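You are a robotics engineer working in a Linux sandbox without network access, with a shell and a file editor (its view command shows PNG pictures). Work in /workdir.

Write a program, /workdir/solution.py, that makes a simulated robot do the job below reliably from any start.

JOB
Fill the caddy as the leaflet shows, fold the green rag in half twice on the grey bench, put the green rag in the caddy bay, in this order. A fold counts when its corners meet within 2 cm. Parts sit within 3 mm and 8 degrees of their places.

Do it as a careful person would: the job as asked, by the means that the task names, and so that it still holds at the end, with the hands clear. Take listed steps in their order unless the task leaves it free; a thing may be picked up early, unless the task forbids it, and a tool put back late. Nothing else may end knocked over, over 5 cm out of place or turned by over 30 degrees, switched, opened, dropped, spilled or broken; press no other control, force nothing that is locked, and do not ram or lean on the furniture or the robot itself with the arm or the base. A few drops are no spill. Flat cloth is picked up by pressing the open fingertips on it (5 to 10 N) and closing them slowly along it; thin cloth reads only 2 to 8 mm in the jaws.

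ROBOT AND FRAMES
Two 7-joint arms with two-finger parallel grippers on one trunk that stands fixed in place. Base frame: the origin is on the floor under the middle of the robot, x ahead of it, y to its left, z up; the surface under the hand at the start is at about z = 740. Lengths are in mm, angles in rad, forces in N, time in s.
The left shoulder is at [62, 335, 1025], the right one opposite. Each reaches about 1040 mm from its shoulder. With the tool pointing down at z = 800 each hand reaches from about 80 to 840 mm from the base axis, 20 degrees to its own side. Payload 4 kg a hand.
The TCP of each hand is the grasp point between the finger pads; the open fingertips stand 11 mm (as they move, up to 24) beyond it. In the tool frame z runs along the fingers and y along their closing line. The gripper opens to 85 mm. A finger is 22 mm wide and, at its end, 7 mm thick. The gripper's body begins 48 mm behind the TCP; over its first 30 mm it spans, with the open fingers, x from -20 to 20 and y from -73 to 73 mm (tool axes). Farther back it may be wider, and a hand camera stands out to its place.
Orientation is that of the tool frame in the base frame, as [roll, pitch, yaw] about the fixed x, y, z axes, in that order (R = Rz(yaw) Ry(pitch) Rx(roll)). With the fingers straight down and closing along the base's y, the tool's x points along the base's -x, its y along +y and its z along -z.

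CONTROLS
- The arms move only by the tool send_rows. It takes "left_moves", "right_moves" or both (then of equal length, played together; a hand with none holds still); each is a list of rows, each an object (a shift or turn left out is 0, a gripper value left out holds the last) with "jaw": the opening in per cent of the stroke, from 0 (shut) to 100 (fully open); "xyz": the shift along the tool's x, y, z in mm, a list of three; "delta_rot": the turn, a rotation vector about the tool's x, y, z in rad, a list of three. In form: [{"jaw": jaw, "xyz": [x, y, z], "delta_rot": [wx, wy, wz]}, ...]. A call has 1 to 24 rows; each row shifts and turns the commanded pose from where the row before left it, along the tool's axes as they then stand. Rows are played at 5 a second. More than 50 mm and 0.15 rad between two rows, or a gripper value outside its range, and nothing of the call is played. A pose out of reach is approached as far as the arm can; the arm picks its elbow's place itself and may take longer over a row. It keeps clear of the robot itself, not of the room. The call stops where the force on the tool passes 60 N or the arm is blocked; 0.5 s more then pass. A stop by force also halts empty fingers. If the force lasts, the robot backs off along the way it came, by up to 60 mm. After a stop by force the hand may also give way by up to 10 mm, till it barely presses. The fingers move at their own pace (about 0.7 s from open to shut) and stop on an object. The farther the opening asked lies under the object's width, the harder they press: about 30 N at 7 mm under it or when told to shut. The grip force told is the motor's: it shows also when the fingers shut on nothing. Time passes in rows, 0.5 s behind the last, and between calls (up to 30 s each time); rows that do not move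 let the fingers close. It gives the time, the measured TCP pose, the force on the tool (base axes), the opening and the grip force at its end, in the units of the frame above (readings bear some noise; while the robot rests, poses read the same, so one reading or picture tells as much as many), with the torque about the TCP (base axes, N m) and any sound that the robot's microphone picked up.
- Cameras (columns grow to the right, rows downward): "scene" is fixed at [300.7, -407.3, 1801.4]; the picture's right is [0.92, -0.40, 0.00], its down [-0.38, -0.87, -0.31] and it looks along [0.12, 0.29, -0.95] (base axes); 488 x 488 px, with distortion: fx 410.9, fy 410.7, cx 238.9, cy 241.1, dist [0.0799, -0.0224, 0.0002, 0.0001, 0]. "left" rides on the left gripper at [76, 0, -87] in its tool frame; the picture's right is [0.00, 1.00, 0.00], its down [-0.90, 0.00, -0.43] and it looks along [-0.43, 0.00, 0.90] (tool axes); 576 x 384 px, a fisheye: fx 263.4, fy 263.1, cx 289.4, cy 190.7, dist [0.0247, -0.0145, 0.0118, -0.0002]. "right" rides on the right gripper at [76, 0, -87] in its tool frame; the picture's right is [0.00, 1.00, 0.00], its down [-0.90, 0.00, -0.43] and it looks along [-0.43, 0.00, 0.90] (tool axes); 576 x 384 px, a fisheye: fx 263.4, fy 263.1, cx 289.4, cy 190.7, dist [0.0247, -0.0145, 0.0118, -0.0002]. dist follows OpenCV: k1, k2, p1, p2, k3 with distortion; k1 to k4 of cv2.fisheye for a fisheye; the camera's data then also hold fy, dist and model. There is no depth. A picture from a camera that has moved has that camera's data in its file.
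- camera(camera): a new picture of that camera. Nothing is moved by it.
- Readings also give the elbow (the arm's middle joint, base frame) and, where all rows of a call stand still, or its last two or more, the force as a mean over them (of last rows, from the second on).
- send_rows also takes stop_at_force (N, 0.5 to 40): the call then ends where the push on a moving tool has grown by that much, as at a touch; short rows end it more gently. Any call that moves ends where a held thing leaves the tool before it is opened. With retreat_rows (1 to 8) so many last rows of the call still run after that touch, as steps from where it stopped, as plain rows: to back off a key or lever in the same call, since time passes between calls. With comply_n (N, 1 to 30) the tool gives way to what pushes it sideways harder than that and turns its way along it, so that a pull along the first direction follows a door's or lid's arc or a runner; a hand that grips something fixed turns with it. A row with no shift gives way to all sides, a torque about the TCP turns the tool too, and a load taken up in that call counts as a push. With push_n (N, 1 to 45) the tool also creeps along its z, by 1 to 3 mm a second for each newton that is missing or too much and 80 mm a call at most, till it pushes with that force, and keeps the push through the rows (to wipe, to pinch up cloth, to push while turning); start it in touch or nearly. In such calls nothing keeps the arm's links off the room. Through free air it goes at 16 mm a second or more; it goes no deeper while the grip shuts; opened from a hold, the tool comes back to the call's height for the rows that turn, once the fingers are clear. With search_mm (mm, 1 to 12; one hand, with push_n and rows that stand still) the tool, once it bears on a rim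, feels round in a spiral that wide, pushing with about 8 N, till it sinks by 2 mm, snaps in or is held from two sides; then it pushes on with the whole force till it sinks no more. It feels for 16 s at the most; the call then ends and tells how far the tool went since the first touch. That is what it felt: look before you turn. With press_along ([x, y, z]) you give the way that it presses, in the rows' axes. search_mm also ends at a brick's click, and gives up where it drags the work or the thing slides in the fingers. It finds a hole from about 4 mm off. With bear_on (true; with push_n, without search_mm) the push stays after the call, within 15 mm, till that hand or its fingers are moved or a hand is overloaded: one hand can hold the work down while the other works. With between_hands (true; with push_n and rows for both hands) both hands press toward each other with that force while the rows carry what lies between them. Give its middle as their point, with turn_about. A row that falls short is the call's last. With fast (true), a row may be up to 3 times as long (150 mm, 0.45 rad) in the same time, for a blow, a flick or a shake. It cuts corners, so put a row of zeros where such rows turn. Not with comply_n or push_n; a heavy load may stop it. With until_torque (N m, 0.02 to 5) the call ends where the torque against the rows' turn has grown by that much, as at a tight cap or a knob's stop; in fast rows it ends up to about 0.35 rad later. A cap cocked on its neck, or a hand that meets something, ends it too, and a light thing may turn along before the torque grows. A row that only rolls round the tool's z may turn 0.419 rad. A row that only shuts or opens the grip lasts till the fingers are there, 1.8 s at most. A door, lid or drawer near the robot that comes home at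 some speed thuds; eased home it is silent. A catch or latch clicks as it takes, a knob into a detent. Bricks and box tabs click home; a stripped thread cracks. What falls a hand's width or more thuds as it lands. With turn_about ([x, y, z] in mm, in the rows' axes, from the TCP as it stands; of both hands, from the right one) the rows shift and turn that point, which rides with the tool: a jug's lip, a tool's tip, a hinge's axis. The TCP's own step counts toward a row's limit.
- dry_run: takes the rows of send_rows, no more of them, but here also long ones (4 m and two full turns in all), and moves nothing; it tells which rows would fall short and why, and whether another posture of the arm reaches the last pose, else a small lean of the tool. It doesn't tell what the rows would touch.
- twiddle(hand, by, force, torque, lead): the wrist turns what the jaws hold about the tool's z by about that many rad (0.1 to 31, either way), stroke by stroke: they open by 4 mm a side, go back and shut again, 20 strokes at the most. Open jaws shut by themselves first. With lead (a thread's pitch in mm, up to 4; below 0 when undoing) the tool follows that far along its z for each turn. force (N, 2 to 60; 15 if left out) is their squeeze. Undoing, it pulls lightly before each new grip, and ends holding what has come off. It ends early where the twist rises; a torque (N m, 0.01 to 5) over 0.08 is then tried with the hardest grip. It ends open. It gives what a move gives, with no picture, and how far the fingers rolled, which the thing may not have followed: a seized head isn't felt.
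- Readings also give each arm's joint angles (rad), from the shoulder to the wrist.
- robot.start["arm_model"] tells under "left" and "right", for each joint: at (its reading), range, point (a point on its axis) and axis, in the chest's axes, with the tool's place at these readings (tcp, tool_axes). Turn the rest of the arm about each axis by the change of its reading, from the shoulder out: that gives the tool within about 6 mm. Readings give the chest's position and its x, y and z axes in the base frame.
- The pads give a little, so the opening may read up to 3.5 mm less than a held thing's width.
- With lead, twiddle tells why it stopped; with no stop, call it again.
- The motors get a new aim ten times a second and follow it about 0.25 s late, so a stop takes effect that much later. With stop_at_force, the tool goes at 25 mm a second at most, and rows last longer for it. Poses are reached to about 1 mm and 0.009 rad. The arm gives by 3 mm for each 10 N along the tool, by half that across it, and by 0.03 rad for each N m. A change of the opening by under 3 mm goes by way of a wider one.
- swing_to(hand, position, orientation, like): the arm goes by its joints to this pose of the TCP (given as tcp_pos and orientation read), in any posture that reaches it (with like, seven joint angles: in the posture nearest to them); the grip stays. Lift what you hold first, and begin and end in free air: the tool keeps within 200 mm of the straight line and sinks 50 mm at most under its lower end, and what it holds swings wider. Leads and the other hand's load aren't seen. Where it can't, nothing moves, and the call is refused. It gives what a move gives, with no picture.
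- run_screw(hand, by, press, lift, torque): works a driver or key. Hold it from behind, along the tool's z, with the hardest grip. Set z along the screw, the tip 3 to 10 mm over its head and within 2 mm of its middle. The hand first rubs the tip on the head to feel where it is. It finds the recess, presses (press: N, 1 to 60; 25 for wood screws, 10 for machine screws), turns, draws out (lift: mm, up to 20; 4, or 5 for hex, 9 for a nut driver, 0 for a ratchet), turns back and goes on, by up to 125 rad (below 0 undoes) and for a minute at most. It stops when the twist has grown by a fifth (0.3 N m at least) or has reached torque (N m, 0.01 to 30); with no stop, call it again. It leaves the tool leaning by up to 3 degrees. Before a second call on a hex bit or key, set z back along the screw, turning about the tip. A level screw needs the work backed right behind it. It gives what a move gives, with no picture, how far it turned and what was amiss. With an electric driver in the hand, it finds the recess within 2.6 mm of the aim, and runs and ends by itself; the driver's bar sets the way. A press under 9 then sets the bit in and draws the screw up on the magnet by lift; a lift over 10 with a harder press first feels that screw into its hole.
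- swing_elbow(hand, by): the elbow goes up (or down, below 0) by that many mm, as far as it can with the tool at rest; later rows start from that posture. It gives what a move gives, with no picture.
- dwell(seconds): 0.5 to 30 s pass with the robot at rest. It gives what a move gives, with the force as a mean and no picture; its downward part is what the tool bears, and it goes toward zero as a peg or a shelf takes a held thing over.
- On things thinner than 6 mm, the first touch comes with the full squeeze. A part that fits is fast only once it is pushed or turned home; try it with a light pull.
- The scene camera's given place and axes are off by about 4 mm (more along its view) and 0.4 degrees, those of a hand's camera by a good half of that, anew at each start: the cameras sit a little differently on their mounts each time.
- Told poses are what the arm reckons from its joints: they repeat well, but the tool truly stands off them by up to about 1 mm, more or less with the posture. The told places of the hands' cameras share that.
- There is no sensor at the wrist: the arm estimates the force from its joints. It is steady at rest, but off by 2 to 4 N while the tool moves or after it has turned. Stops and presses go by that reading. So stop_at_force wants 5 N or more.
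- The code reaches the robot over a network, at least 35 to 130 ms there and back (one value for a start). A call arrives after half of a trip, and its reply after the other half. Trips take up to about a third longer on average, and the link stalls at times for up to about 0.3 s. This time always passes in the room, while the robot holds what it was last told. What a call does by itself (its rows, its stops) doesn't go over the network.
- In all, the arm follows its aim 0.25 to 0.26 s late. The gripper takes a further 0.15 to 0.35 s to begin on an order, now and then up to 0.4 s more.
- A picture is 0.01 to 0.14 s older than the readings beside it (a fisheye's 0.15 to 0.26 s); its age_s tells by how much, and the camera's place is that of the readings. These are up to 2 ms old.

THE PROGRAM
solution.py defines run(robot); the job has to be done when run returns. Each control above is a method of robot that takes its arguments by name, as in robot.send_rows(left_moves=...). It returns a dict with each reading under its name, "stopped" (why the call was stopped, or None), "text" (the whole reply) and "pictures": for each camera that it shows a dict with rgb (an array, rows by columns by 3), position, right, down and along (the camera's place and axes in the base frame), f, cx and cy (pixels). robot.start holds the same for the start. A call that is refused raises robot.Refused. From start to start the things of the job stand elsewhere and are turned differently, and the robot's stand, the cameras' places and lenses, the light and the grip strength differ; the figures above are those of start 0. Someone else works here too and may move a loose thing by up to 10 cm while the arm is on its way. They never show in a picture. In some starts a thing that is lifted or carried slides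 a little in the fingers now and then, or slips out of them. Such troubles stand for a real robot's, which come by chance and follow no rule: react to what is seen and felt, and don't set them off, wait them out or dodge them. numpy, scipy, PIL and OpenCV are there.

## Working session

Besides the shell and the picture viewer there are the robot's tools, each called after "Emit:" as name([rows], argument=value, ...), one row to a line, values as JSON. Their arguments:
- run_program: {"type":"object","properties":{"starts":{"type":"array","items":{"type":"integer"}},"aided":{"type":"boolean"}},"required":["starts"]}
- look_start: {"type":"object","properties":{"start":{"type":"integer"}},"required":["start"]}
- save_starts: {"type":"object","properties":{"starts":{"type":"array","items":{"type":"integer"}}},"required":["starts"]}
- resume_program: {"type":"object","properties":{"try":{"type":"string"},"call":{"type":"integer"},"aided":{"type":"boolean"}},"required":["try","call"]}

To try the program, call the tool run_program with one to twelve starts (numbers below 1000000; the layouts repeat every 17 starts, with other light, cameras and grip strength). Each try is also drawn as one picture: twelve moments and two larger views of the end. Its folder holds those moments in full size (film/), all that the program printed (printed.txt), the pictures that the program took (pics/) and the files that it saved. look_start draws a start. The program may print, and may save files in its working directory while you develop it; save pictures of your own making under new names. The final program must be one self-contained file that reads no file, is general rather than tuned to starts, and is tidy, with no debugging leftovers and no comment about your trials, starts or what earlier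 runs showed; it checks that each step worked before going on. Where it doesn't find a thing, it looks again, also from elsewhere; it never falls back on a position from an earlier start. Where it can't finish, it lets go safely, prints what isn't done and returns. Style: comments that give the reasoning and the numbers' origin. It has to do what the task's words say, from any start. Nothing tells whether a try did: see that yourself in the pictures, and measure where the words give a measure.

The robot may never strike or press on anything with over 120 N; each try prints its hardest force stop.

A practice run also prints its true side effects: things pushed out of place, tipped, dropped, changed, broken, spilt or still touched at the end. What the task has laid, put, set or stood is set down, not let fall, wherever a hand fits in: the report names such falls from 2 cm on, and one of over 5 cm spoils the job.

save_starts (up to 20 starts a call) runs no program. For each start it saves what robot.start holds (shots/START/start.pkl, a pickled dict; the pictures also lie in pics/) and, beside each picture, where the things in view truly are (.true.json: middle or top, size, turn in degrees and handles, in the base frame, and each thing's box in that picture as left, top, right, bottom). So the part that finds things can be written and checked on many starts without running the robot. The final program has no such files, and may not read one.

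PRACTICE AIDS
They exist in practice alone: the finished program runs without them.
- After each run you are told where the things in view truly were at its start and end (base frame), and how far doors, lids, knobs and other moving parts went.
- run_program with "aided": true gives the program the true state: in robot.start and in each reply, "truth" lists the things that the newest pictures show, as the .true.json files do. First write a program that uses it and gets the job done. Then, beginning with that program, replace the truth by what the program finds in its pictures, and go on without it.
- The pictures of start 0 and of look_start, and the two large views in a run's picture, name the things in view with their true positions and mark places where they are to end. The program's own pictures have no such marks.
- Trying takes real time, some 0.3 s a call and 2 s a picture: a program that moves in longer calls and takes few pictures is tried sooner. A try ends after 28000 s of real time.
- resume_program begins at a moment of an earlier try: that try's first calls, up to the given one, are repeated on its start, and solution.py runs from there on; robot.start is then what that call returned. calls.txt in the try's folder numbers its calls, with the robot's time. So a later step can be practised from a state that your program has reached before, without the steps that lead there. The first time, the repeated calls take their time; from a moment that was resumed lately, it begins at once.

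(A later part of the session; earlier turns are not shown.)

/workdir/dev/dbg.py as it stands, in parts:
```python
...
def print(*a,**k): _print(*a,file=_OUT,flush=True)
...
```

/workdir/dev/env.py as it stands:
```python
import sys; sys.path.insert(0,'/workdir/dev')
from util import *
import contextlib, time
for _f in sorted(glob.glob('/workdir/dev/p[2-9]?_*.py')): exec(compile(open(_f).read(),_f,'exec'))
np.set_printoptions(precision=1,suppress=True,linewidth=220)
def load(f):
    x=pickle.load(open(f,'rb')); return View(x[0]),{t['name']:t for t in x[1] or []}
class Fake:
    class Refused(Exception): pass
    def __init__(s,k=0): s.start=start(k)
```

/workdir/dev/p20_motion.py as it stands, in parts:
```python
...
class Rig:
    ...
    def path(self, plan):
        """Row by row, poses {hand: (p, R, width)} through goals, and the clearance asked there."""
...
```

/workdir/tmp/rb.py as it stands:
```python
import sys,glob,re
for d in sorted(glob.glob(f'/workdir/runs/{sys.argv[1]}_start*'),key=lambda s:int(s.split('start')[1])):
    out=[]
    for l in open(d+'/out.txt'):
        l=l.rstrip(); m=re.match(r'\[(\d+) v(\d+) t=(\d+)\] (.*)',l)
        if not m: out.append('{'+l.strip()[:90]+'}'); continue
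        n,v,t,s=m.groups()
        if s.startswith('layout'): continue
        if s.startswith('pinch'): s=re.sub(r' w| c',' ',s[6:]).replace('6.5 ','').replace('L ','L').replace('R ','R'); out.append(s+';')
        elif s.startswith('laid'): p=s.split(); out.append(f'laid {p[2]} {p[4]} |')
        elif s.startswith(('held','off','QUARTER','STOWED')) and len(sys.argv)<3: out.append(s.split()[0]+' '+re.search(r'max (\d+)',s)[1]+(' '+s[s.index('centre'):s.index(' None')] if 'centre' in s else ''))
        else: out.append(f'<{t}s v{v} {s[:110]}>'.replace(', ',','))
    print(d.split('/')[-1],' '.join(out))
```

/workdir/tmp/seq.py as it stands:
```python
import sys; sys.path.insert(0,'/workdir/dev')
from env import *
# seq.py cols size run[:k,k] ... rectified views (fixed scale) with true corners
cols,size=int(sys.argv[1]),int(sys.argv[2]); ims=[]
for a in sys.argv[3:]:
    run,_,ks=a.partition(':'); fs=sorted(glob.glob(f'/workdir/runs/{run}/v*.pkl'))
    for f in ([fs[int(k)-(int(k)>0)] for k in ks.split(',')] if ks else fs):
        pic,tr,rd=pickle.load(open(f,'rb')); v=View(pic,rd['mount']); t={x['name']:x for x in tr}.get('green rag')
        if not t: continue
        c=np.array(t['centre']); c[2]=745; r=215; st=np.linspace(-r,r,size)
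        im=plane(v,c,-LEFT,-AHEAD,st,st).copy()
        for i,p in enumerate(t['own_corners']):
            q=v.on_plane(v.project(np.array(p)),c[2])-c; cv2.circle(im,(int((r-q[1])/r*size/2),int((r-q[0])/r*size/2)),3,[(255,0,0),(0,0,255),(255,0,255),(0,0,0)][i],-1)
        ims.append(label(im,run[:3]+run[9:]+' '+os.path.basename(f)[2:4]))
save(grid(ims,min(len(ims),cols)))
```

```bash
cd /workdir/dev; cat p38_site.py p40_parts.py
```

```text
# ---------------------------------------------------------------- the site

class Site:
    """The bench and what stands on it, as the hands' cameras find them."""

    def __init__(self, rig):
        self.rig, self.solids = rig, rig.room.solids
        self.parts = [Part(name) for name in SHAPES]
        self.caddy = None
        self.filled = []  # names of the parts that sit in their holes

    def survey(self):
        rig = self.rig
        for hand in rig.hands:
            self.go_home(hand)
        left, right = rig.left.look(), rig.right.look()
        self.find_bench(left, right)
        self.find_caddy(right)
        views = self.overview()
        self.find_leaflet(views)
        self.calibrate(rig.right, [right] + views)
        self.go_home(rig.right, -450)
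        self.calibrate(rig.left, [left])
        self.go_home(rig.left)
        self.find_bench(left, right)

    def go_home(self, hand, y=None):
        """High over the bench's middle, elbow up and the camera facing ahead."""
        y = (300 if hand is self.rig.left else -300) if y is None else y
        hand.travel(hand.tip_at(np.array([450.0, y, 1060.0]), 0.0), jaw=Hand.STROKE)
        q = hand.posture(hand.p, hand.R)
        if q is not None and np.abs(q - hand.q).max() > 0.8:
            self.rig.call("swing_to", hand=hand.name, position=hand.p.tolist(),
                          orientation=hand.read("orientation").tolist(), like=q.tolist())

    def looks(self, hand, places, distance, sides):
        """Views of places (behind the bench's front, y), as far as the hand can take them."""
        for x, y in places:
            with contextlib.suppress(Blocked):
                yield hand.view(np.array([self.front + x, y, BENCH]), distance, sides)

    def find_bench(self, left, right):
        """Each edge is sought outwards from under the hands."""
        self.front = 440 - bench_edge(left, np.array([440, 80, BENCH]), -AHEAD, 300 * LEFT)
        self.left = 300 + bench_edge(left, np.array([self.front + 15, 300, BENCH]), LEFT, 200 * AHEAD)
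        self.wall = -480 - bench_edge(right, np.array([self.front + 15, -480, BENCH]), -LEFT, 280 * AHEAD)
        # The bench is 830 mm deep; a table as high adjoins it from 245 mm behind its front.
        self.solids.update({
            "bench": [Box([self.front + 415, (self.left + self.wall) / 2, BENCH - 40],
                          [830, self.left - self.wall, 40])],
            "next table": [Box([self.front + 645, self.left + 405, BENCH - 40], [800, 800, 40])],
            "wall": [Box([700, self.wall - 50, 0], [2000, 100, 2500])]})

    def set_caddy(self, R, t):
        self.caddy = Caddy(R, t)
        self.solids.update(self.caddy.solids())
        for part in self.parts:
            if part.name in self.filled:
                part.foot, part.axis = self.caddy.seat(part.name), UP
                self.note(part)

    def find_caddy(self, *views):
        """Find the caddy anywhere on the bench: in the views given, else in new ones.

        The holes tell its ends apart. Once those are known, its outline will do.
        """
        shape, yaws = Caddy.shape(), np.arange(60) * np.pi / 30
        if self.caddy:
            shape, yaws = Caddy.shape(Caddy.HOLES), self.caddy.yaw + np.arange(-10, 11) * np.pi / 30
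        fresh = self.looks(self.rig.right, ((200, -120), (130, -20), (300, -260)), 430, (0.0, 0.7, -0.7))
        for view in itertools.chain(views, fresh):
            seen, R, t = hunt([view], shape, np.array([self.front + 240, -100, 0]), (210, 330), yaws)
            if seen > 0.55:
                return self.set_caddy(R, t)
        raise Trouble("the caddy is not in view")

    def track_caddy(self, view):
        """Follow the caddy's small shifts; tells whether it is still there."""
        _, R, t = settle([view], Caddy.shape(self.filled), self.caddy.R, self.caddy.t)
        there = evidence([view], Caddy.shape(Caddy.HOLES), R, t)[0] > 0.35
        if there:
            self.set_caddy(R, t)
        return there

    def overview(self, sides=(0.0, 0.7, -0.7)):
        """Four views of the bench's right half; the last ones also show the leaflet's foot."""
        y = self.caddy.t[1]
        places = ((110, y - 170), (110, self.wall + 180), (310, self.wall + 180), (340, y - 130))
        return list(self.looks(self.rig.right, places, 410, sides))

    def find_leaflet(self, views):
        fresh = self.looks(self.rig.right, ((380, -150), (380, -300)), 480, (0.0, 0.7, -0.7))
        for group in itertools.chain([views], ([view] for view in fresh)):
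            seen, R, t = hunt(group, leaflet_shape(), np.array([self.front + 400, -200, 0]), (160, 300),
                              np.linspace(-0.7, 0.7, 23))
            if seen > 0.4:
                leaning = R @ axes_along(LEAFLET_UP)
                self.solids["leaflet"] = [Box(t + 20 * leaning[:, 0], [40, 420, 297], leaning),
                                          Box(t + 120 * R[:, 0], [150, 420, 100], R)]
                return
        raise Trouble("the leaflet is not in view")

    def calibrate(self, hand, views):
        """Find how a camera sits on its mount: only then do all its views of the caddy agree.

        The views turn and shift, as turning about one point would leave the camera's roll open.
        """
        for distance, side, y in ((300, -1.4, 40), (220, 1.4, -40)):
            target = self.caddy.point(-100, y, Caddy.DECK)
            views = views + [hand.view(target, distance, hand.bearing(target) + side * np.array([1, 0.6, 0]))]
        R, t = self.caddy.R, self.caddy.t

        def pose(x):
            for view in views:
                view.remount(x[3:])
            return turn(UP * x[2]) @ R, t + [x[0], x[1], 0]

        # The task tells the mounts' errors: some 2 mm, more along the view, and 0.25 degrees.
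        shape = Caddy.shape(self.filled)
        x = fit(views, shape, pose, np.array([10, 10, 0.1, 3, 3, 5, 0.004, 0.004, 0.004]), (7, 5, 3, 2))
        if min(evidence([view], shape, *pose(x))[0] for view in views[-2:]) < 0.4:
            raise Trouble("the caddy has moved between two pictures")
        hand.mount = x[3:]
        self.set_caddy(*pose(x))

    def note(self, part):
        """Enter a part, as it now stands, among the obstacles."""
        self.solids[part.name] = [] if part.foot is None else part.solids()

    def seated(self, part, *views):
        """Whether a part shows in its hole, which leaves it no room to be 3 mm or 8 degrees off."""
        places = [lattice(self.caddy.seat(part.name) + z * UP, 2, 1) for z in (-1.5, 0, 1.5)]
        return search(views, part.shape.sunk(), [np.eye(3)], np.vstack(places), 2)[0] > 0.3

    def spot_parts(self, parts, views, near=None):
        """Find parts in some views; the grey bottle comes last, as its cap is like the others'."""
        def allowed(points):
            taken = [solid.distance(points) < 6 for name in (*SHAPES, "leaflet")
                     for solid in self.solids.get(name, [])]
            return (((near or self.solids["bench"][0]).distance(points * [1, 1, 0] + BENCH * UP) < 25)
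                    & (points[..., 0] < self.front + 560) & ~np.any(taken, axis=0))

        for part in parts:
            self.solids.pop(part.name, None)
        for part in sorted(parts, key=lambda part: part.name == "grey bottle"):
            part.find(views, allowed, self.caddy)
            if part.seen > Part.SEEN:
                self.note(part)

    def find_parts(self):
        """Find all loose parts. Doubtful ones get a closer look, missing ones a look from elsewhere."""
        hand, parts = self.rig.right, [part for part in self.parts if part.name not in self.filled]
        for attempt, sides in enumerate(((0.0, 0.7, -0.7), (1.4, 0.7, 0.0), (-1.4, -0.7, 0.0))):
            views = self.overview(sides)
            if attempt:
                places = ((300, self.caddy.t[1] + 80), (110, self.caddy.t[1] + 80))
                views += self.looks(hand, places, 410, sides)
            elif not self.track_caddy(views[0]):
                self.find_caddy(*views[:1])
            self.spot_parts(parts, views)
            if "board" not in self.solids:
                self.find_board(views)
            for part in parts:
                if part.foot is not None and part.seen < Part.SURE:
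                    place = [part.middle[:2] - [self.front, 0]]
                    close = [view for side in (-1, 1) for view in self.looks(
                        hand, place, 300, hand.bearing(part.foot) + side * np.array([1.2, 0.6, 0]))]
                    self.spot_parts([part], close or views, Rod(at_height(part.middle, BENCH), UP, 1, 55))
            parts = [part for part in parts if part.seen <= Part.SEEN]
            for part in parts:
                part.foot = None
            if not parts:
                return

    def find_board(self, views):
        """The brush starts in a socket near the middle of the bottle board."""
        brush = next(part for part in self.parts if part.name == "brush")
        if brush.seen > Part.SEEN:
            seen, R, t = hunt(views, board_shape(), brush.foot, 15, np.arange(30) * np.pi / 30)
            self.solids["board"] = [Box(t, [190, 130, Part.BOARD], R)] * (seen > 0.4)
            self.solids["socket"] = [Rod(brush.foot, UP, 18, 10)]

    def free_spots(self, near):
        """Bare places on the bench to set a part down, the nearest first."""
        spots = lattice(np.array([self.front + 280, self.wall + 330, BENCH]), (215, 240), 24)
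        others = [solid for name, solids in self.solids.items() if name != "bench" for solid in solids]
        spots = spots[np.min([solid.distance(spots + 5 * UP) for solid in others], axis=0) > 48]
        return spots[np.argsort(np.linalg.norm(spots - near, axis=1))]


# ------------------------------------------------------- filling the caddy

class Grasp:
    """A way to hold a part across its axis.

    The tool leans by `lean` from the axis, and its fingertips stand `depth`
    beyond the axis point `height` above the foot.
    """

    def __init__(self, part, height, depth, lean):
        self.part, self.height, self.depth, self.lean = part, height, depth, lean
        self.width = 2 * part.shape.radius

    def pose(self, foot, axis, side):
        R = axes_along(axis) @ tool_down(side, self.lean)
        return foot + self.height * axis + (self.depth - finger_length(self.width)) * R[:, 2], R

    def lowest(self, foot, axis, side):
        """Height of the lowest corner of the opened fingertips."""
        R = self.pose(foot, axis, side)[1]
        return (foot[2] + self.height * axis[2] + self.depth * R[2, 2]
                - np.abs(R[2, :2]) @ [11, self.width / 2 + 15])


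def along_pads(R):
    """The way up that runs along the pads, and so past what is between them."""
    return unit(UP - R[2, 1] * R[:, 1])


class PartWork:
    """Puts the parts into their holes with the right hand."""

    # Where the pads meet each part's axis: on its full width, and clear of the 18 mm deep holes.
    HEIGHTS = {"bottle": 37.0, "brush": 90.0, "cup": 39.0, "jar": 33.0}
    PLAY = 16.0  # the fingers open so much wider than the part
    SIDES = np.arange(24) * np.pi / 12

    def __init__(self, rig, site):
        self.rig, self.site, self.hand = rig, site, rig.right
        self.grasp = None
        self.held = None  # foot and axis of the held part in the tool frame

    # -- planning

    def room_at(self, grasp, foot, axis, side):
        """A mark for a pose of the hand: its clearance there and just above, or -inf."""
        hand, (p, R) = self.hand, grasp.pose(foot, axis, side)
        lifts = (0, 35, 80)
        ease = min(hand.ease(p + z * UP, R) for z in lifts)
        if ease < 0.08:
            return -np.inf
        balls = hand.balls(p, R, grasp.width + self.PLAY, laden=False)
        # Setting a part upright later swings what is far from the fingers.
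        balls[:, 3] += 0.08 * np.clip(np.linalg.norm(balls[:, :3] - p, axis=1) - 100, 0, 200)
        gap = self.rig.room.gap(balls[40:], [grasp.part.name])[0]  # fingertips are kept up by their depth
        for z in lifts:
            if gap > 1:
                gap = min(gap, self.rig.gap({hand: balls + [*z * along_pads(R), 0]}, [grasp.part.name, "bench", "deck"])[0])
        return min(gap, 14) + 3 * min(ease, 0.5) if gap > 1 else -np.inf

    def best_side(self, grasp, foot, axis, ground):
        """The roomiest side for a grasp whose fingertips stay above a ground, as (mark, side)."""
        sides = [side for side in angle_of(axis) + self.SIDES if grasp.lowest(foot, axis, side) > ground]
        return max([(-np.inf, 0.0)] + [(self.room_at(grasp, foot, axis, side), side) for side in sides])

    def choose(self, part, leans, places):
        """The first grasp with good room at the part and at one of the places, else the roomiest.

        A place is (foot, axis, height of its ground). Gives the grasp, its side and the place.
        """
        ground = part.foot[2] - part.shape.radius * norm(part.axis[:2]) + 1
        best = (0, None)
        for lean, depth in itertools.product(leans, (11, 7, 3) + (1,) * (part.name == "brush")):
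            grasp = Grasp(part, self.height(part), depth, lean)
            mark, side = self.best_side(grasp, part.foot, part.axis, ground)
            for place in places:
                if mark > best[0]:
                    both = min(mark, self.best_side(grasp, *place)[0])
                    best = (both, (grasp, side, place)) if both > best[0] else best
                if best[0] > 7:
                    return best[1]
        return best[1]

    def slot(self, part):
        caddy = self.site.caddy
        return caddy.seat(part.name), UP, caddy.hole(part.name)[2] + 3

    def stands(self, part):
        """Places to stand a part up on the bench; the brush does not stand by itself."""
        spots = self.site.free_spots(part.foot)
        spots = spots[np.linalg.norm(spots - part.foot, axis=1) > 60 * (part.tilt < 0.06)]
        return [(spot, UP, BENCH + 3) for spot in spots[::len(spots) // 20 + 1]] * (part.name != "brush")

    def beds(self, part):
        """Places to lay a part down, crosswise to the arm: only so can it be stood up from there."""
        spots = self.site.free_spots(np.array([560, -370, BENCH]))[:120:8]
        grasps = [Grasp(part, self.height(part), 1, lean) for lean in (0.9, -0.9, 1.35, -1.35)]
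        for spot, side in itertools.product(spots, (1.6, -1.6, 2.1, -2.1)):
            way = heading(self.hand.bearing(spot) + side)
            bed = (spot + part.shape.radius * UP - part.shape.height / 2 * way, way, BENCH + 1)
            goal = self.slot(part) if part.name == "brush" else (spot, UP, BENCH + 3)
            lying = np.linspace([*bed[0], 0], [*bed[0] + part.shape.height * way, 0], 8)
            if self.rig.room.gap(lying, ["bench", part.name])[0] > part.shape.radius + 15 and any(
                    all(self.best_side(grasp, *place)[0] > 6 for place in (bed, goal)) for grasp in grasps):
                yield bed

    def height(self, part):
        """Off the middle, a part that does not stand would swing between the pads."""
        height = self.HEIGHTS[part.name.split()[-1]]
        return height if part.tilt < 0.06 or part.name == "brush" else min(height, 0.6 * part.shape.height)

    def plan(self, part):
        """Straight into the hole if the part stands; else it is first stood up on the bench.

        Gives the grasp, its side, and the place on the bench if there is one.
        """
        leans = sorted(np.arange(-1.65, 1.7, 0.15), key=abs)
        if part.tilt < 0.06 or part.name == "brush":
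            choice = self.choose(part, leans, [self.slot(part)])
            if choice:
                return (*choice[:2], None)
        choice = self.choose(part, leans[:17], self.stands(part))
        if not choice and part.tilt > 1:
            leans = [way * (np.pi / 2 + off) for off in (0, 0.25, -0.25, 0.5, -0.5, 0.7) for way in (1, -1)]
            choice = self.choose(part, leans, list(itertools.islice(self.beds(part), 8)))
        if not choice:
            raise Trouble(f"the hand finds no room to move the {part.name}")
        return choice

    # -- moves

    def creep(self, p, R, step):
        """Go straight to a pose in short rows; tells whether a touch ended that.

        The force reading jumps where the joints change their way, so a touch has to repeat itself.
        """
        last = None
        for _ in range(5):
            if not self.hand.go(Goal(p, R, speed=5 * step), touching=list(self.site.solids), stop_at_force=6):
                return False
            if last is not None and norm(self.hand.p - last) < 1.5:
                break
            last, step = self.hand.p, min(step, 2)
        return True

    def put_at(self, p, R):
        """A short move, with what it misses made up for: poses are reached to only 1 mm."""
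        for _ in range(2):
            if norm(p - self.hand.p) > 0.3:
                self.hand.go(Goal(p, R, speed=70), touching=list(self.site.solids))

    def lift(self, by):
        self.hand.go(Goal(self.hand.p + by * UP, speed=60), touching=list(self.site.solids))

    def check(self, part):
        """Measure a part again from close by."""
        slack = [4, 4, 0.01, 1e-4, 1e-4] if part.tilt < 0.06 else [2, 2, 2, 0.04, 0.04]
        views = [self.hand.look()]
        seen, foot, axis = max((part.refine(views, part.foot, axes_along(part.axis), slack, reaches)
                                for reaches in ((7, 4, 2.5), (3, 2.5))), key=lambda find: find[0])
        if seen < 0.22:
            raise Trouble(f"the {part.name} is not where it was")
        part.foot, part.axis = foot, axis

    def pick(self, grasp, side):
        hand, part, self.grasp = self.hand, grasp.part, grasp
        p, R = grasp.pose(part.foot, part.axis, side)
        top = max(part.foot[2], part.foot[2] + part.shape.height * part.axis[2]) + part.shape.radius
        above = (top + 5 - grasp.lowest(part.foot, part.axis, side)) * along_pads(R)
        hand.travel(Goal(p + above, R), jaw=grasp.width + self.PLAY)
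        self.check(part)
        p, R = grasp.pose(part.foot, part.axis, side)
        self.put_at(p + above, R)
        if self.creep(p, R, 5) and norm(hand.p - p) > 4:
            raise Trouble(f"the fingers met something beside the {part.name}")
        self.put_at(p, R)
        hand.grip(0)
        if not self.gripping():
            raise Trouble(f"the fingers missed the {part.name}")
        # The jaws have centred the part and set it square to themselves.
        flat = np.array([1, 0, 1])
        point = (part.foot + grasp.height * part.axis - hand.p) @ hand.R * flat
        axis = unit(part.axis @ hand.R * flat)
        self.hold(point - grasp.height * axis, axis)
        self.site.solids.pop(part.name)
        self.lift(28)

    def gripping(self):
        """The pads give, so the opening may read up to 3.5 mm under the part's width."""
        return -4 < self.hand.width - self.grasp.width < 2.5

    def hold(self, foot, axis):
        self.held, shape = (foot, axis), self.grasp.part.shape
        heights = np.linspace(shape.radius, shape.height - shape.radius, 6)
        self.hand.load = np.column_stack([foot + heights[:, None] * axis, np.full(6, 1.2 * shape.radius)])

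    foot = property(lambda self: self.hand.p + self.hand.R @ self.held[0])

    def carrying(self, foot, axis, side):
        """The hand's pose that brings the part, as it really is held, to a place."""
        R = self.grasp.pose(foot, axis, side)[1]
        R = turn(np.cross(R @ self.held[1], axis)) @ R
        return foot - R @ self.held[0], R

    def release(self):
        hand, part = self.hand, self.grasp.part
        if self.held:
            part.foot, part.axis = self.foot, hand.R @ self.held[1]
        hand.grip(self.grasp.width + self.PLAY - 4)
        self.grasp, self.held, hand.load = None, None, np.empty((0, 4))
        top = part.foot[2] + part.shape.height * max(part.axis[2], 0) + part.shape.radius
        self.lift(max(top + 15 - hand.tip[2], 5))
        self.site.note(part)

    def lower(self, place, side, beyond):
        """Carry the part over a place (foot, axis) and lower it till it touches."""
        foot, axis = place
        self.hand.travel(Goal(*self.carrying(foot + 35 * UP, axis, side)))
        if not self.gripping():
            raise Trouble(f"the {self.grasp.part.name} has slipped")
        self.creep(*self.carrying(foot - beyond * UP, axis, side), 2)

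    def set_down(self, foot, axis, ground):
        self.lower((foot, axis), self.best_side(self.grasp, foot, axis, ground)[1], 8)
        self.release()

    def gauge(self):
        """Measure how the part sits in the fingers: it may have slid down or swung between the pads.

        One view leaves its distance open, so its foot is first set on the bay's plain floor.
        """
        hand, grasp, bay = self.hand, self.grasp, self.site.caddy.bay
        self.lower((bay, UP), self.best_side(grasp, bay, UP, bay[2])[1], 10)
        pads, pivot = hand.R[:, 1], self.foot + grasp.height * UP
        poses = [(turn(pads * angle), at_height(pivot + shift * np.cross(UP, pads), bay[2]))
                 for angle in np.arange(-0.4, 0.41, 0.01) for shift in np.arange(-7, 7.1, 0.5)]
        poses = [(R, t - R[:, 2] * [1, 1, 0] * (pivot[2] - bay[2]) / R[2, 2]) for R, t in poses]
        R, foot = poses[np.argmax(sharpness(hand.look(), grasp.part.shape, poses, pads))]
        self.hold((foot - hand.p) @ hand.R, R[:, 2] @ hand.R)
        self.lift(10)

    def insert(self):
        """The holes are only 1 mm wider than the parts, whose feet are chamfered by 1.5 mm.

        So the first aim is by sight; after a miss the grasp is measured and the hole is felt for.
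        """
        hand, site, part = self.hand, self.site, self.grasp.part
        side = self.best_side(self.grasp, *self.slot(part))[1]
        halfway = BENCH + (Caddy.DECK + Caddy.FLOOR) / 2

        def over(height, off=0):
            return self.carrying(site.caddy.hole(part.name) + height * UP + off, UP, side)

        for offsets in ([0], [0], 1.3 * spokes(side + np.arange(4) * np.pi / 2)):
            hand.travel(Goal(*over(30)))
            if not self.gripping() or not site.track_caddy(hand.look()):
                raise Trouble(f"the {part.name} or the caddy is not where it was")
            for off in offsets:
                if not self.creep(*over(6, off), 4):
                    self.put_at(*over(6, off))
                    self.creep(*over(-26, off), 1.6)
                # Feeling round would swing the long brush between the pads.
                if halfway < self.foot[2] < BENCH + Caddy.DECK + 2 and part.name != "brush":
                    self.rig.send({hand: [{}] * 3}, push_n=8, search_mm=3,
                                  press_along=(-UP @ hand.R).tolist())
                if self.foot[2] < halfway:
                    return self.release()
                self.lift(over(7)[0][2] - hand.p[2] if len(offsets) > 1 else 25)
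            if len(offsets) == 1:
                self.gauge()
        raise Trouble(f"the {part.name} does not go into its hole")

    def deliver(self):
        """Insert the held part; after a failure, find the caddy anew and try once more."""
        try:
            self.insert()
        except Trouble as trouble:
            if not self.gripping():
                raise
            print(f"trying again: {trouble}")
            self.lift(30)
            self.site.find_caddy()
            self.insert()

    def let_go(self):
        """Free the hand after a failure: what it still holds is set down on the bench."""
        if self.held and self.gripping():
            part = self.grasp.part
            self.lift(25)
            for place in itertools.chain(self.stands(part), self.beds(part)):
                if self.best_side(self.grasp, *place)[0] > 3:
                    with contextlib.suppress(Blocked):
                        return self.set_down(*place)
            self.creep(self.hand.p + (BENCH - self.foot[2]) * UP, None, 3)
        if self.grasp:
            self.release()

    def move(self, part):
        """Take a part one step on; tells whether it then sits in its hole."""
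        if part.foot is None:
            raise Trouble(f"the {part.name} is not in view")
        if part.tilt < 0.12 and norm(part.foot - self.site.caddy.seat(part.name)) < 4:
            return True
        grasp, side, place = self.plan(part)
        self.pick(grasp, side)
        if place:
            self.set_down(*place)
            return False
        self.deliver()
        return self.site.seated(part, self.hand.look()) or self.site.seated(
            part, self.hand.view(part.middle, 280, self.hand.bearing(part.foot) + np.array([0.7, 0, -0.7])))

    def fill(self):
        """All parts in the leaflet's order. Whenever things have changed, they are looked at anew."""
        site = self.site
        site.find_parts()
        for part in site.parts:
            for _ in range(6):
                try:
                    if part.name in site.filled or self.move(part):
                        break
                except Trouble as trouble:
                    print(f"trying again: {trouble}")
                    self.let_go()
                site.find_parts()
            else:
                raise Trouble(f"the {part.name} is not in its hole")
            site.filled.append(part.name)
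```

```bash
cd /workdir/dev; sed -n 268,302p p50_rag.py; echo -----; grep -n "scoop" old/p50_rag_v3.py | head -30; sed -n '/^class Hold/,/^class RagWork/p' old/p50_rag_v3.py; sed -n '/def pinch/,/def rise/p' old/p50_rag_v3.py; sed -n '/def take(/,/def rise/p' old/p50_rag_v3.py
```

```text
    def see(self, x, y, distance, room=170):
        """Look down with the left hand's camera; the right hand makes so much room."""
        left, right = self.left, self.right
        for hand in (right, left):
            if hand.tip[2] < 800:
                self.rise([hand], 810 - hand.tip[2])
        aside = right.tip_at(np.array([self.near + 60, max(self.low - room, -520), 1050]), 0.6, jaw=60)
        if norm(right.p - aside.p) > 20:
            right.go(right.shifted(UP * max(930 - right.tip[2], 0) - 20 * LEFT), aside)
        return self.look_down(left, np.array([x, y, BENCH]), distance)

    def pinch(self, holds, push):
        """Close on the cloth and lift it a little."""
        rig, open_ = self.rig, 100 * Hold.WIDTH / Hand.STROKE
        high = 220 if max(h.hand.tip[2] for h in holds) > BENCH + 120 else 45
        rig.go({h.hand: [h.hand.tip_at(h.p + high * UP, h.side, jaw=h.WIDTH, tilt=h.leaning["tilt"]),
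                         h.hand.tip_at(h.p + 30 * UP, h.side, **h.leaning),
                         Goal(h.tcp, h.R, speed=60)] for h in holds}, touching=["bench"])
        rig.send({h.hand: [{"jaw": open_}] * 3 for h in holds}, push_n=push)
        closing = [{"jaw": jaw} for jaw in (*np.linspace(open_, 0, 9), 0)]
        rig.send({h.hand: closing for h in holds}, push_n=push)
        self.rise([h.hand for h in holds], 18, 70)
        rig.send({h.hand: [{"jaw": 0}] for h in holds})

    def take(self, *holds, push=6.5, aside=None):
        """Pinch till every hand has the cloth.

        A miss is tried again with more push. If `aside` gives each hand a shift,
        so is a pinch of several layers: that much aside, and with less push.
        """
        holds, pushes = {h.hand: h for h in holds}, dict.fromkeys((h.hand for h in holds), push)
        self.pinch(holds.values(), push)
        for hand, hold in holds.items():
            for retry in range(2):
                if hand.width < self.HELD:
-----
301:    As a pinch, both fingertips slide and raise a pleat. As a scoop, the finger
302:    on the side `scoop` slides on the bench and turns the cloth's edge up against
306:    def __init__(self, hand, p, ridge, width=48.0, tilt=np.zeros(3), scoop=None, thickness=0.0):
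307:        self.hand, self.p, self.width, self.scoop = hand, at_height(p, BENCH), width, scoop
310:        if scoop is not None:  # tipped so that both fingers touch at once
311:            tilt = tilt + toward(-scoop, thickness / width)
328:        if self.scoop is not None:  # the hand follows, a row late as the fingers are
330:                row["xyz"] = (self.R.T @ -self.scoop * self.width / 2 / count).tolist()
class Hold:
    """A grip on cloth at a point of the bench; what is gripped stands along `ridge`.

    As a pinch, both fingertips slide and raise a pleat. As a scoop, the finger
    on the side `scoop` slides on the bench and turns the cloth's edge up against
    the other one, which pins all layers down.
    """

    def __init__(self, hand, p, ridge, width=48.0, tilt=np.zeros(3), scoop=None, thickness=0.0):
        self.hand, self.p, self.width, self.scoop = hand, at_height(p, BENCH), width, scoop
        side = angle_of(ridge)
        self.side = side + np.pi * (abs(wrap(side - hand.bearing(p))) > 2.5)
        if scoop is not None:  # tipped so that both fingers touch at once
            tilt = tilt + toward(-scoop, thickness / width)
        self.leaning = {"along": self.side, "tilt": tilt}

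        def place(R):
            lean = R[2, 0]  # a leaning fingertip touches with a corner, 11 mm off its middle
            touch = R @ [-11 * np.clip(lean / 0.15, -1, 1), 0, finger_length(width)]
            return self.p + UP * (4 + thickness / 2) - touch

        self.tcp, self.R = hand.least_lean(place, self.side, **self.leaning)

    @property
    def pose(self):
        return self.tcp, self.R, self.width

    def closing(self, count):
        rows = [{"jaw": 100 * w / Hand.STROKE} for w in np.linspace(self.width, 0, count + 1)]
        rows += [{"jaw": 0}, {"jaw": 0}]
        if self.scoop is not None:  # the hand follows, a row late as the fingers are
            for row in rows[2:-1]:
                row["xyz"] = (self.R.T @ -self.scoop * self.width / 2 / count).tolist()
        return rows


class RagWork:
    def take(self, *holds, push=7, count=10):
        """Close on the cloth and lift it a little; gives what the jaws then read."""
        rig = self.rig
        rig.go({h.hand: [h.hand.tip_at(h.p + 220 * UP, h.side, jaw=h.width, tilt=h.leaning["tilt"]),
                         h.hand.tip_at(h.p + 30 * UP, h.side, **h.leaning),
                         Goal(h.tcp, h.R, speed=60)] for h in holds}, touching=["bench"])
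        rig.send({h.hand: [{"jaw": 100 * h.width / Hand.STROKE}] * 3 for h in holds}, push_n=push)
        rig.send({h.hand: h.closing(count) for h in holds}, push_n=push)
        self.rise([h.hand for h in holds], 18, 70)
        rig.send({h.hand: [{"jaw": 0}] for h in holds})
        widths = [hold.hand.width for hold in holds]
        if min(widths) < self.HELD:
            raise Trouble("the fingers missed the cloth")
        return widths

    def rise(self, hands, by, speed=150):
```

```bash
cd /workdir/dev; python3 tmp/rb.py 051 full 2>&1 | head -230; cat tmp/rb.py; cat tmp/seq.py
```

```text
python3.13: can't open file '/workdir/dev/tmp/rb.py': [Errno 2] No such file or directorycat: tmp/rb.py: No such file or directory
cat: tmp/seq.py: No such file or directory
```

```bash
cd /workdir; ls; ls tmp | head -80; cat tmp/rb.py; cat tmp/seq.py; python3 tmp/rb.py 051 full 2>&1 | head -230
```

```text
dev
pics
runs
shots
solution.py
start0
tmp
a.png
b.png
b1.py
bands.py
bay.py
brief.sh
c1.py
cad.py
cal.pkl
chk.py
col.py
e.py
el.py
fk
g1.py
g2.py
h0.png
h1.png
h2.py
held.py
j.py
lay.pkl
lg2.py
m.png
o1.txt
o2.txt
pz.py
q.py
r1.py
r2.py
rb.py
rr.py
rv.py
s1.py
s2.py
s3.py
sc0.png
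sc1.png
sc2.png
seq.py
shear.py
so.py
tp.py
tp2.py
tplan.py
tr.py
ts.py
vv.py
z.py
import sys,glob,re
for d in sorted(glob.glob(f'/workdir/runs/{sys.argv[1]}_start*'),key=lambda s:int(s.split('start')[1])):
    out=[]
    for l in open(d+'/out.txt'):
        l=l.rstrip(); m=re.match(r'\[(\d+) v(\d+) t=(\d+)\] (.*)',l)
        if not m: out.append('{'+l.strip()[:90]+'}'); continue
        n,v,t,s=m.groups()
        if s.startswith('layout'): continue
        if s.startswith('pinch'): s=re.sub(r' w| c',' ',s[6:]).replace('6.5 ','').replace('L ','L').replace('R ','R'); out.append(s+';')
        elif s.startswith('laid'): p=s.split(); out.append(f'laid {p[2]} {p[4]} |')
        elif s.startswith(('held','off','QUARTER','STOWED')) and len(sys.argv)<3: out.append(s.split()[0]+' '+re.search(r'max (\d+)',s)[1]+(' '+s[s.index('centre'):s.index(' None')] if 'centre' in s else ''))
        else: out.append(f'<{t}s v{v} {s[:110]}>'.replace(', ',','))
    print(d.split('/')[-1],' '.join(out))
import sys; sys.path.insert(0,'/workdir/dev')
from env import *
# seq.py cols size run[:k,k] ... rectified views (fixed scale) with true corners
cols,size=int(sys.argv[1]),int(sys.argv[2]); ims=[]
for a in sys.argv[3:]:
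    run,_,ks=a.partition(':'); fs=sorted(glob.glob(f'/workdir/runs/{run}/v*.pkl'))
    for f in ([fs[int(k)-(int(k)>0)] for k in ks.split(',')] if ks else fs):
        pic,tr,rd=pickle.load(open(f,'rb')); v=View(pic,rd['mount']); t={x['name']:x for x in tr}.get('green rag')
        if not t: continue
        c=np.array(t['centre']); c[2]=745; r=215; st=np.linspace(-r,r,size)
        im=plane(v,c,-LEFT,-AHEAD,st,st).copy()
        for i,p in enumerate(t['own_corners']):
            q=v.on_plane(v.project(np.array(p)),c[2])-c; cv2.circle(im,(int((r-q[1])/r*size/2),int((r-q[0])/r*size/2)),3,[(255,0,0),(0,0,255),(255,0,255),(0,0,0)][i],-1)
        ims.append(label(im,run[:3]+run[9:]+' '+os.path.basename(f)[2:4]))
save(grid(ims,min(len(ims),cols)))
051_start0 <22s v1 OPEN> L2.9 2@36; R2.9 0@51; laid 348 0.42 | L2.1 1@13; laid 201 0.66 | L2.5 2@25 R2.5 3@27; laid 253 0.75 | L2.5 1@29 R2.5 0@26; laid 241 0.82 | <200s v6 FOLD1 line at [142.1,142.3] z [9,4,1,1]> L2.5 1@57 R2.5 0@64; laid 236 0.49 | <253s v7 TROUBLE the first fold came out 297 by 150 mm> {rag: the first fold came out 297 by 150 mm} <264s v8 OPEN> L2.1 0@29; R0.0 1@45; 8.0 R2.5 1@45; laid 367 0.44 | L2.5 0@28; laid 224 0.72 | <372s v10 TIME>
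051_start1 <21s v1 OPEN> L4.4 3@20; L10.0 0@34; R2.8 2@38; laid 307 0.47 | L2.4 3@17; laid 227 0.49 | <161s v5 OPEN> L2.8 0@44; R3.6 2@39; laid 348 0.35 | L6.0 3@25; 5.0 L2.8 1@30; laid 199 0.66 | L2.8 0@27 R2.4 3@28; laid 244 0.76 | <311s v8 TIME>
051_start3 <24s v1 OPEN> L4.4 3@19; L1.6 0@23; R2.4 2@32; laid 406 0.38 | L3.2 1@11; laid 211 0.31 | <174s v5 OPEN> L2.4 0@41; R2.4 2@39; laid 318 0.37 | L4.0 1@26; 5.0 L2.8 3@35; laid 228 0.29 | <293s v8 OPEN> L3.2 2@47; R2.4 0@50; laid 346 0.34 | L4.8 3@21; 5.0 L6.8 3@36; laid 229 0.3 | <404s v10 TIME>
051_start5 <24s v1 OPEN> L4.4 3@28; L4.1 1@23; R2.0 2@32; laid 310 0.43 | L2.4 2@28; laid 225 0.74 | L2.4 1@27 R2.4 0@29; laid 243 0.81 | L2.4 2@24 R2.4 3@27; laid 259 0.8 | L2.4 1@24 R2.4 0@28; laid 259 0.7 | <264s v8 OPEN> L4.1 2@12; L3.1 0@16; R2.7 2@43; laid 301 0.36 | L3.1 1@29; laid 199 0.29 | <405s v11 TIME>
051_start6 <22s v1 OPEN> L3.1 3@22; R2.4 1@43; laid 244 0.43 | L2.4 1@18; laid 198 0.74 | L2.4 2@23 R2.4 3@26; laid 264 0.73 | L2.4 1@23 R2.4 0@23; laid 259 0.77 | L2.4 2@24 R2.4 3@27; laid 256 0.73 | <251s v7 OPEN> L2.4 0@42; R2.9 2@42; laid 335 0.42 | L3.6 1@15; 5.0 L3.6 1@28; laid 207 0.35 | <369s v9 TIME>
051_start7 <21s v1 OPEN> L3.2 3@67; R2.7 1@47; laid 206 0.38 | {rag: the way is blocked by the other arm} <91s v4 OPEN> L3.2 3@27; R11.6 0@51; laid 204 0.44 | L1.9 1@18; laid 219 0.56 | L2.4 2@28 R2.4 3@14; laid 252 0.73 | L2.7 1@32 R2.4 0@28; laid 239 0.8 | <282s v9 FOLD1 line at [127.4,144.4] z [1,3,1,1]> L2.4 1@58 R2.4 0@64; laid 237 0.46 | <329s v10 HALF top-bottom [[-15,6],[-6,8]] z [1,-15,-9,1] [286.1 144.    0.9]> <346s v11 held 2.7 moved-fixed [4,-18,-36] max 33 x [6,2,-7,-2] y [-10,23,-5,-7] z [1,47,26,1]> <352s v11 off moved-fixed [7,-7,-14] max 14 x [8,0,-6,0] y [-4,8,-2,-4] z [1,24,5,1]> <355s v12 QUARTER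 [151.  145.6   0.9] moved-fixed [7,-7,-14] max 14 x [8,0,-6,0] y [-4,8,-2,-4] z [1,24,5,1]> <370s v12 TROUBLE the hand does not fit into the bay> {rag: the hand does not fit into the bay} <378s v12 TIME>
051_start8 <21s v1 OPEN> L3.1 3@37; R0.0 1@48; 8.0 R2.1 1@30; laid 261 0.38 | {rag: the way is blocked by the other arm} <112s v4 OPEN> {!54 STOP stopped in row 2 (left hand): the held thing left the tool; the commanded pose is} {rag: stopped in row 2 (left hand): the held thing left the tool; the commanded pose is now} <140s v5 OPEN> L0.7 1@82; 8.0 L2.8 1@68; R3.1 2@42; laid 229 0.23 | {rag: the way is blocked by the other arm} <226s v8 OPEN> L8.4 1@57; L3.1 3@39; R6.3 1@46; laid 223 0.16 | {rag: the way is blocked by the other arm} <330s v11 TIME>
051_start10 <19s v1 OPEN> L2.9 3@20; R4.0 1@82; laid 220 0.24 | {rag: the way is blocked by the other arm} <100s v4 OPEN> L2.5 1@28; R2.9 2@41; laid 370 0.38 | L2.5 3@23; laid 220 0.75 | L2.5 0@27 R2.5 3@20; laid 252 0.79 | <248s v8 FOLD1 line at [141.7,142.5] z [8,5,5,3]> L2.5 0@63 R2.5 3@57; laid 241 0.48 | <293s v9 HALF top-bottom [[-9,-5],[-7,-6]] z [-13,-1,8,1] [295.4 143.    0.9]> <311s v10 held 2.9 moved-fixed [-1,4,-20] max 10 x [0,2,-4,4] y [-2,-2,-1,5] z [38,11,8,1]> <315s v10 off moved-fixed [2,6,-8] max 12 x [-1,-1,-2,5] y [-4,-2,1,6] z [15,3,1,1]> <318s v11 QUARTER [154.8 146.2   0.9] moved-fixed [2,6,-8] max 12 x [-1,-1,-2,5] y [-4,-2,1,6] z [15,3,1,1]> <345s v11 held 4.4 moved-fixed [-1,0,8] max 11 x [-4,5,4,-5] y [-2,2,4,-4] z [9,10,12,23]> <349s v11 off moved-fixed [0,0,6] max 11 x [-4,5,4,-4] y [-2,2,4,-4] z [8,9,10,20]> <349s v11 STOWED max 11 x [-4,5,4,-4] y [-2,2,4,-4] z [8,9,10,20] centre [6.2 2.9 4. ] None 0.27> <356s v12 END max 11 x [-4,5,4,-4] y [-2,2,4,-4] z [8,9,10,20]>
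051_start11 <24s v1 OPEN> L0.8 3@29; 8.0 L4.1 3@24; L2.4 1@40; R2.0 3@47; laid 310 0.42 | L2.4 2@25; laid 217 0.63 | L2.4 1@22 R2.0 0@28; laid 244 0.67 | L2.4 2@21 R2.4 3@37; laid 255 0.77 | L2.4 1@21 R2.4 0@31; laid 257 0.79 | <299s v8 FOLD1 line at [144.3,145.2] z [11,3,1,8]> L2.4 1@57 R2.0 0@65; laid 228 0.46 | <345s v9 HALF top-bottom [[0,4],[-19,2]] z [1,-15,-13,14] [291.4 151.7   0.9]> <363s v10 held 2.4 moved-fixed [-6,-6,-20] max 19 x [-3,12,-6,-2] y [-4,6,0,-2] z [1,32,22,13]> <367s v10 off moved-fixed [-4,-3,-4] max 18 x [-1,11,-7,-2] y [-2,3,0,-1] z [1,8,6,4]> <371s v11 QUARTER [153.8 151.9   0.9] moved-fixed [-4,-3,-4] max 18 x [-1,11,-7,-2] y [-2,3,0,-1] z [1,8,6,4]> <384s v11 TROUBLE the hand does not fit into the bay> {rag: the hand does not fit into the bay} <391s v11 TIME>
051_start12 <22s v1 OPEN> L2.5 3@24; R3.5 1@41; laid 286 0.37 | {rag: the way is blocked by the other arm} <102s v4 OPEN> L2.5 3@42; R2.0 1@46; laid 356 0.44 | L2.5 0@28; laid 238 0.77 | L2.5 3@32 R2.5 2@23; laid 252 0.81 | L2.5 0@30 R2.5 1@23; laid 260 0.81 | <295s v9 FOLD1 line at [145.6,147.9] z [9,6,1,1]> L2.5 0@59 R2.5 1@61; laid 241 0.44 | <336s v10 HALF top-bottom [[-11,0],[-8,5]] z [-11,1,2,-1] [289.8 143.6   0.9]> <354s v11 held 2.5 moved-fixed [-2,8,-22] max 13 x [3,3,-6,-1] y [0,4,3,-8] z [28,1,3,20]> <359s v11 off moved-fixed [2,10,-2] max 16 x [0,6,-4,-2] y [-1,5,4,-9] z [5,1,2,3]> <362s v12 QUARTER [155.1 143.8   0.9] moved-fixed [2,10,-2] max 16 x [0,6,-4,-2] y [-1,5,4,-9] z [5,1,2,3]> <374s v12 TROUBLE the hand does not fit into the bay> {rag: the hand does not fit into the bay} <382s v12 TIME>
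051_start13 <21s v1 OPEN> L2.8 3@23; {rag: the right hand cannot reach [498. 317. 765.]} <68s v3 OPEN> L2.1 1@39; R2.3 3@40; laid 341 0.58 | L2.1 0@25; laid 249 0.6 | L2.3 1@26 R6.4 2@24; <204s v6 OPEN> L2.3 0@5; {rag: the way is blocked by the other arm} L2.3 1@27 R6.4 2@23; <246s v7 OPEN> L2.3 0@1; {rag: the way is blocked by the other arm} L2.3 1@26 R6.0 2@23; <287s v8 OPEN> L2.1 1@40; {rag: the way is blocked by the other arm} <302s v8 TIME>
051_start14 <19s v1 OPEN> L2.8 3@29; R2.0 1@43; laid 300 0.54 | L2.0 0@23; laid 233 0.54 | <116s v4 OPEN> L2.0 3@39; R2.0 1@36; laid 375 0.41 | L2.4 0@24; laid 226 0.79 | L2.4 3@23 R2.4 2@24; laid 265 0.81 | <253s v8 FOLD1 line at [144.2,144.5] z [1,3,4,3]> L2.4 3@59 R2.4 2@58; laid 248 0.48 | <291s v9 HALF top-bottom [[-4,-2],[-41,5]] z [10,4,1,-3] [304.8 145.4   0.9]> <309s v10 held 2.8 moved-fixed [-20,-6,-37] max 50 x [-9,-12,-9,29] y [-14,-4,-2,20] z [31,5,1,49]> <313s v10 off moved-fixed [-4,14,-13] max 17 x [-2,-4,0,6] y [-6,6,8,-8] z [2,2,1,27]> <317s v11 QUARTER [154.  152.    0.9] moved-fixed [-4,14,-13] max 17 x [-2,-4,0,6] y [-6,6,8,-8] z [2,2,1,27]> <342s v11 held 3.2 moved-fixed [0,28,-22] max 57 x [4,4,-5,-4] y [-14,-13,42,-14] z [16,12,7,47]> {!155 ["left hand out of reach, : row 3 (row 3: the arm would meet the robot's body; short } <346s v11 TROUBLE a move fell short> {rag: a move fell short} <349s v11 TIME>
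```

```bash
cd /workdir; grep -l "'in'\| in \[" runs/*/out.txt | head; for f in $(grep -l " in \[" runs/*/out.txt); do echo $f; grep " in \[\|missed" $f | cut -c1-200; done; python3 - <<'E'
import json
for l in open('/workdir/runs/051_start10/log.jsonl'):
    r=json.loads(l)
    for t in r.get('truth') or []:
        if t['name']=='green rag': last=t
print(last)
E
cat tmp/bay.py; sed -n '/^class Caddy/,/^def /p' dev/p35_things.py
```

```text
runs/029_start15/out.txt
runs/030_start15/out.txt
runs/031_start15/out.txt
runs/029_start15/out.txt
[8 v1 t=228] the fingers missed the cloth
[11 v2 t=231] -1 (28, 12, 7, 6, 12, 0) w 1.2 in [11. 13.] [ 4. 22.] z [ 2. 40.]
[22 v3 t=249] 1 (28, 12, 10, 6, 12, 0) w 2.0 in [12. 17.] [50. 54.] z [65. 70.]
runs/030_start15/out.txt
[8 v1 t=228] the fingers missed the cloth
[10 v1 t=231] -1 (28, 12, 10, 6, 12, 0) w 1.2 in [ 8. 12.] [ 6. 23.] z [ 3. 38.]
[20 v1 t=249] 1 (28, 12, 4, 6, 12, 0) w 2.0 in [ 4. 14.] [ 3. 57.] z [14. 89.]
runs/031_start15/out.txt
[8 v1 t=228] the fingers missed the cloth
[10 v1 t=230] -1 (28, 12, 14, 6, 12, 0) w 0.3 in [10. 12.] [ 5. 25.] z [ 1. 37.]
[20 v1 t=249] 1 (28, 12, 7, 15, 12, 0) w 2.0 in [10. 11.] [ 9. 42.] z [13. 61.]
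{'name': 'green rag', 'centre': [487.0, -273.0, 750.0], 'corners': [[397.0, -224.0, 757.0], [425.0, -361.0, 752.0], [571.0, -337.0, 751.0], [545.0, -191.0, 750.0]], 'top_z': 762.0, 'own_corners': [[537.0, -196.0, 748.0], [546.0, -193.0, 749.0], [545.0, -191.0, 750.0], [537.0, -198.0, 760.0]], 'lies_open': 0.27}
import sys; sys.path.insert(0,'/workdir/dev')
from env import *
import env
exec(open('/workdir/dev/t_site.py').read())
for k in range(17):
    rig=Rig(Fake(k)); site=true_site(rig,k); w=RagWork(rig,site); out=[]
    for s in (1,-1):
      way=heading(site.caddy.yaw+s*np.pi/2)
      for flip in (-1,1):
        o=''
        for env.BROLL in (0.8,0.5,0.25,0):
            try:
                g=w.bay_goals(way,angle_of(way)+flip*np.pi/2,130)
                gap=min(rig.room.gap(rig.left.balls(x.p,x.R,w_),['bay']) for x,w_ in [(x,4) for x in g]+[(g[-1],32)])
                x=g[-1]; o+=f" {int((x.p-309.5*x.R[:,2])[0])}/{np.degrees(np.arccos(-x.R[2,2])):.0f}"+('' if gap[0]>0 else gap[1][:3])
            except Blocked: o+=' -'
        out.append(f"{np.degrees(angle_of(way)):.0f},{flip}:{o}")
    print(k,site.caddy.bay[:2].astype(int),' | '.join(out))
class Caddy:
    """The caddy: x runs from the deck with the holes to the bay. Sizes are from close pictures."""

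    DECK, FLOOR, RIM = 24.0, 6.0, 34.0
    HOLES = {"grey bottle": (-136, 66, 12.8), "brown bottle": (-136, 0, 12.8),
             "orange bottle": (-136, -66, 12.8), "brush": (-56, -4, 4.55),
             "cup": (-78, 48, 22.3), "jar": (-78, -48, 18.3)}

    def __init__(self, R, t):
        self.R, self.t = R, t

    @classmethod
    def shape(cls, filled=()):
        shape = Flat()
        for name, (x, y, radius) in cls.HOLES.items():
            if name not in filled:
                shape.bore(np.array([x, y, cls.DECK]), radius)
        shape.border([-165, -98, cls.DECK], [-165, 98, cls.DECK], AHEAD, "wood")
        shape.border([165, -98, cls.RIM], [165, 98, cls.RIM], -AHEAD, "wood", 28)
        for y in (-105, 105):
            shape.border([-158, y, cls.DECK], [-50, y, cls.DECK], -y * LEFT, "wood")
            shape.border([-25, y, cls.RIM], [158, y, cls.RIM], -y * LEFT, "wood", 28)
        return shape

    def point(self, x, y, z=0.0):
        return self.t + self.R @ [x, y, z]

    def hole(self, name):
        """The middle of a hole's mouth."""
        return self.point(*self.HOLES[name][:2], self.DECK)

    def seat(self, name):
        """Where a part's foot stands in its hole."""
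        return self.point(*self.HOLES[name][:2], self.FLOOR)

    yaw = property(lambda self: angle_of(self.R[:, 0]))
    bay = property(lambda self: self.point(62, 0, self.FLOOR))
    left = property(lambda self: self.t[1] + np.abs(self.R[1]) @ [165, 105, 0])

    def solids(self):
        def box(x, y, *size):
            return Box(self.point(x, y), size, self.R)

        return {"deck": [box(-103, 0, 124, 210, self.DECK)], "bay": [box(62, 0, 206, 210, self.FLOOR)],
                "caddy's wall": [box(x, 0, 7, 210, self.RIM) for x in (-37.5, 161.5)]
                + [box(62, y, 206, 7, self.RIM) for y in (-101.5, 101.5)]}


# The leaflet is an A3 sheet that leans back; its frame lies at the middle of its foot.
LEAFLET_UP = unit([134, 0, 265])


def leaflet_shape():
```

```bash
cd /workdir; export OMP_NUM_THREADS=1; python3 - <<'E'
import glob,os
for s in (0,1,3,5,6,7,10,11,12,14):
    print(s,[os.path.basename(f)[1:-4] for f in sorted(glob.glob(f'runs/051_start{s}/v*.pkl'))])
E
python3 tmp/seq.py 6 250 051_start0:2,3,4 051_start3:3,4,5,6,7,8,9,10 051_start5:3,4,5,10,11 051_start6:2,3,4,8,9 051_start14:2,3,4,5,6,7 051_start12:5,6,7
```

```text
0 ['001_9l', '002_21r', '003_37l', '004_54l', '005_71l', '006_88l', '007_106l', '008_112l', '009_125r', '010_147l']
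1 ['001_9l', '002_23l', '003_35r', '004_51l', '005_68l', '006_80r', '007_96l', '008_120l']
3 ['001_10l', '002_23l', '003_35r', '004_51l', '005_68l', '006_80r', '007_96l', '008_119l', '009_131r', '010_147l']
5 ['001_10l', '002_23l', '003_35r', '004_51l', '005_69l', '006_86l', '007_103l', '008_120l', '009_134l', '010_146r', '011_162l']
6 ['001_9l', '002_21r', '003_37l', '004_54l', '005_71l', '006_88l', '007_105l', '008_118r', '009_134l']
7 ['001_9l', '002_21r', '003_37l', '004_44l', '005_56r', '006_72l', '007_90l', '008_107l', '009_124l', '010_141l', '011_147l', '012_154l']
10 ['001_8l', '002_19r', '003_35l', '004_42l', '005_55r', '006_71l', '007_88l', '008_105l', '009_122l', '010_128l', '011_135l', '012_150l']
11 ['001_10l', '002_29l', '003_42r', '004_58l', '005_75l', '006_92l', '007_109l', '008_126l', '009_143l', '010_149l', '011_156l']
12 ['001_9l', '002_20r', '003_36l', '004_43l', '005_54r', '006_70l', '007_88l', '008_105l', '009_122l', '010_139l', '011_145l', '012_152l']
14 ['001_8l', '002_19r', '003_35l', '004_52l', '005_64r', '006_80l', '007_97l', '008_114l', '009_131l', '010_137l', '011_144l']
```

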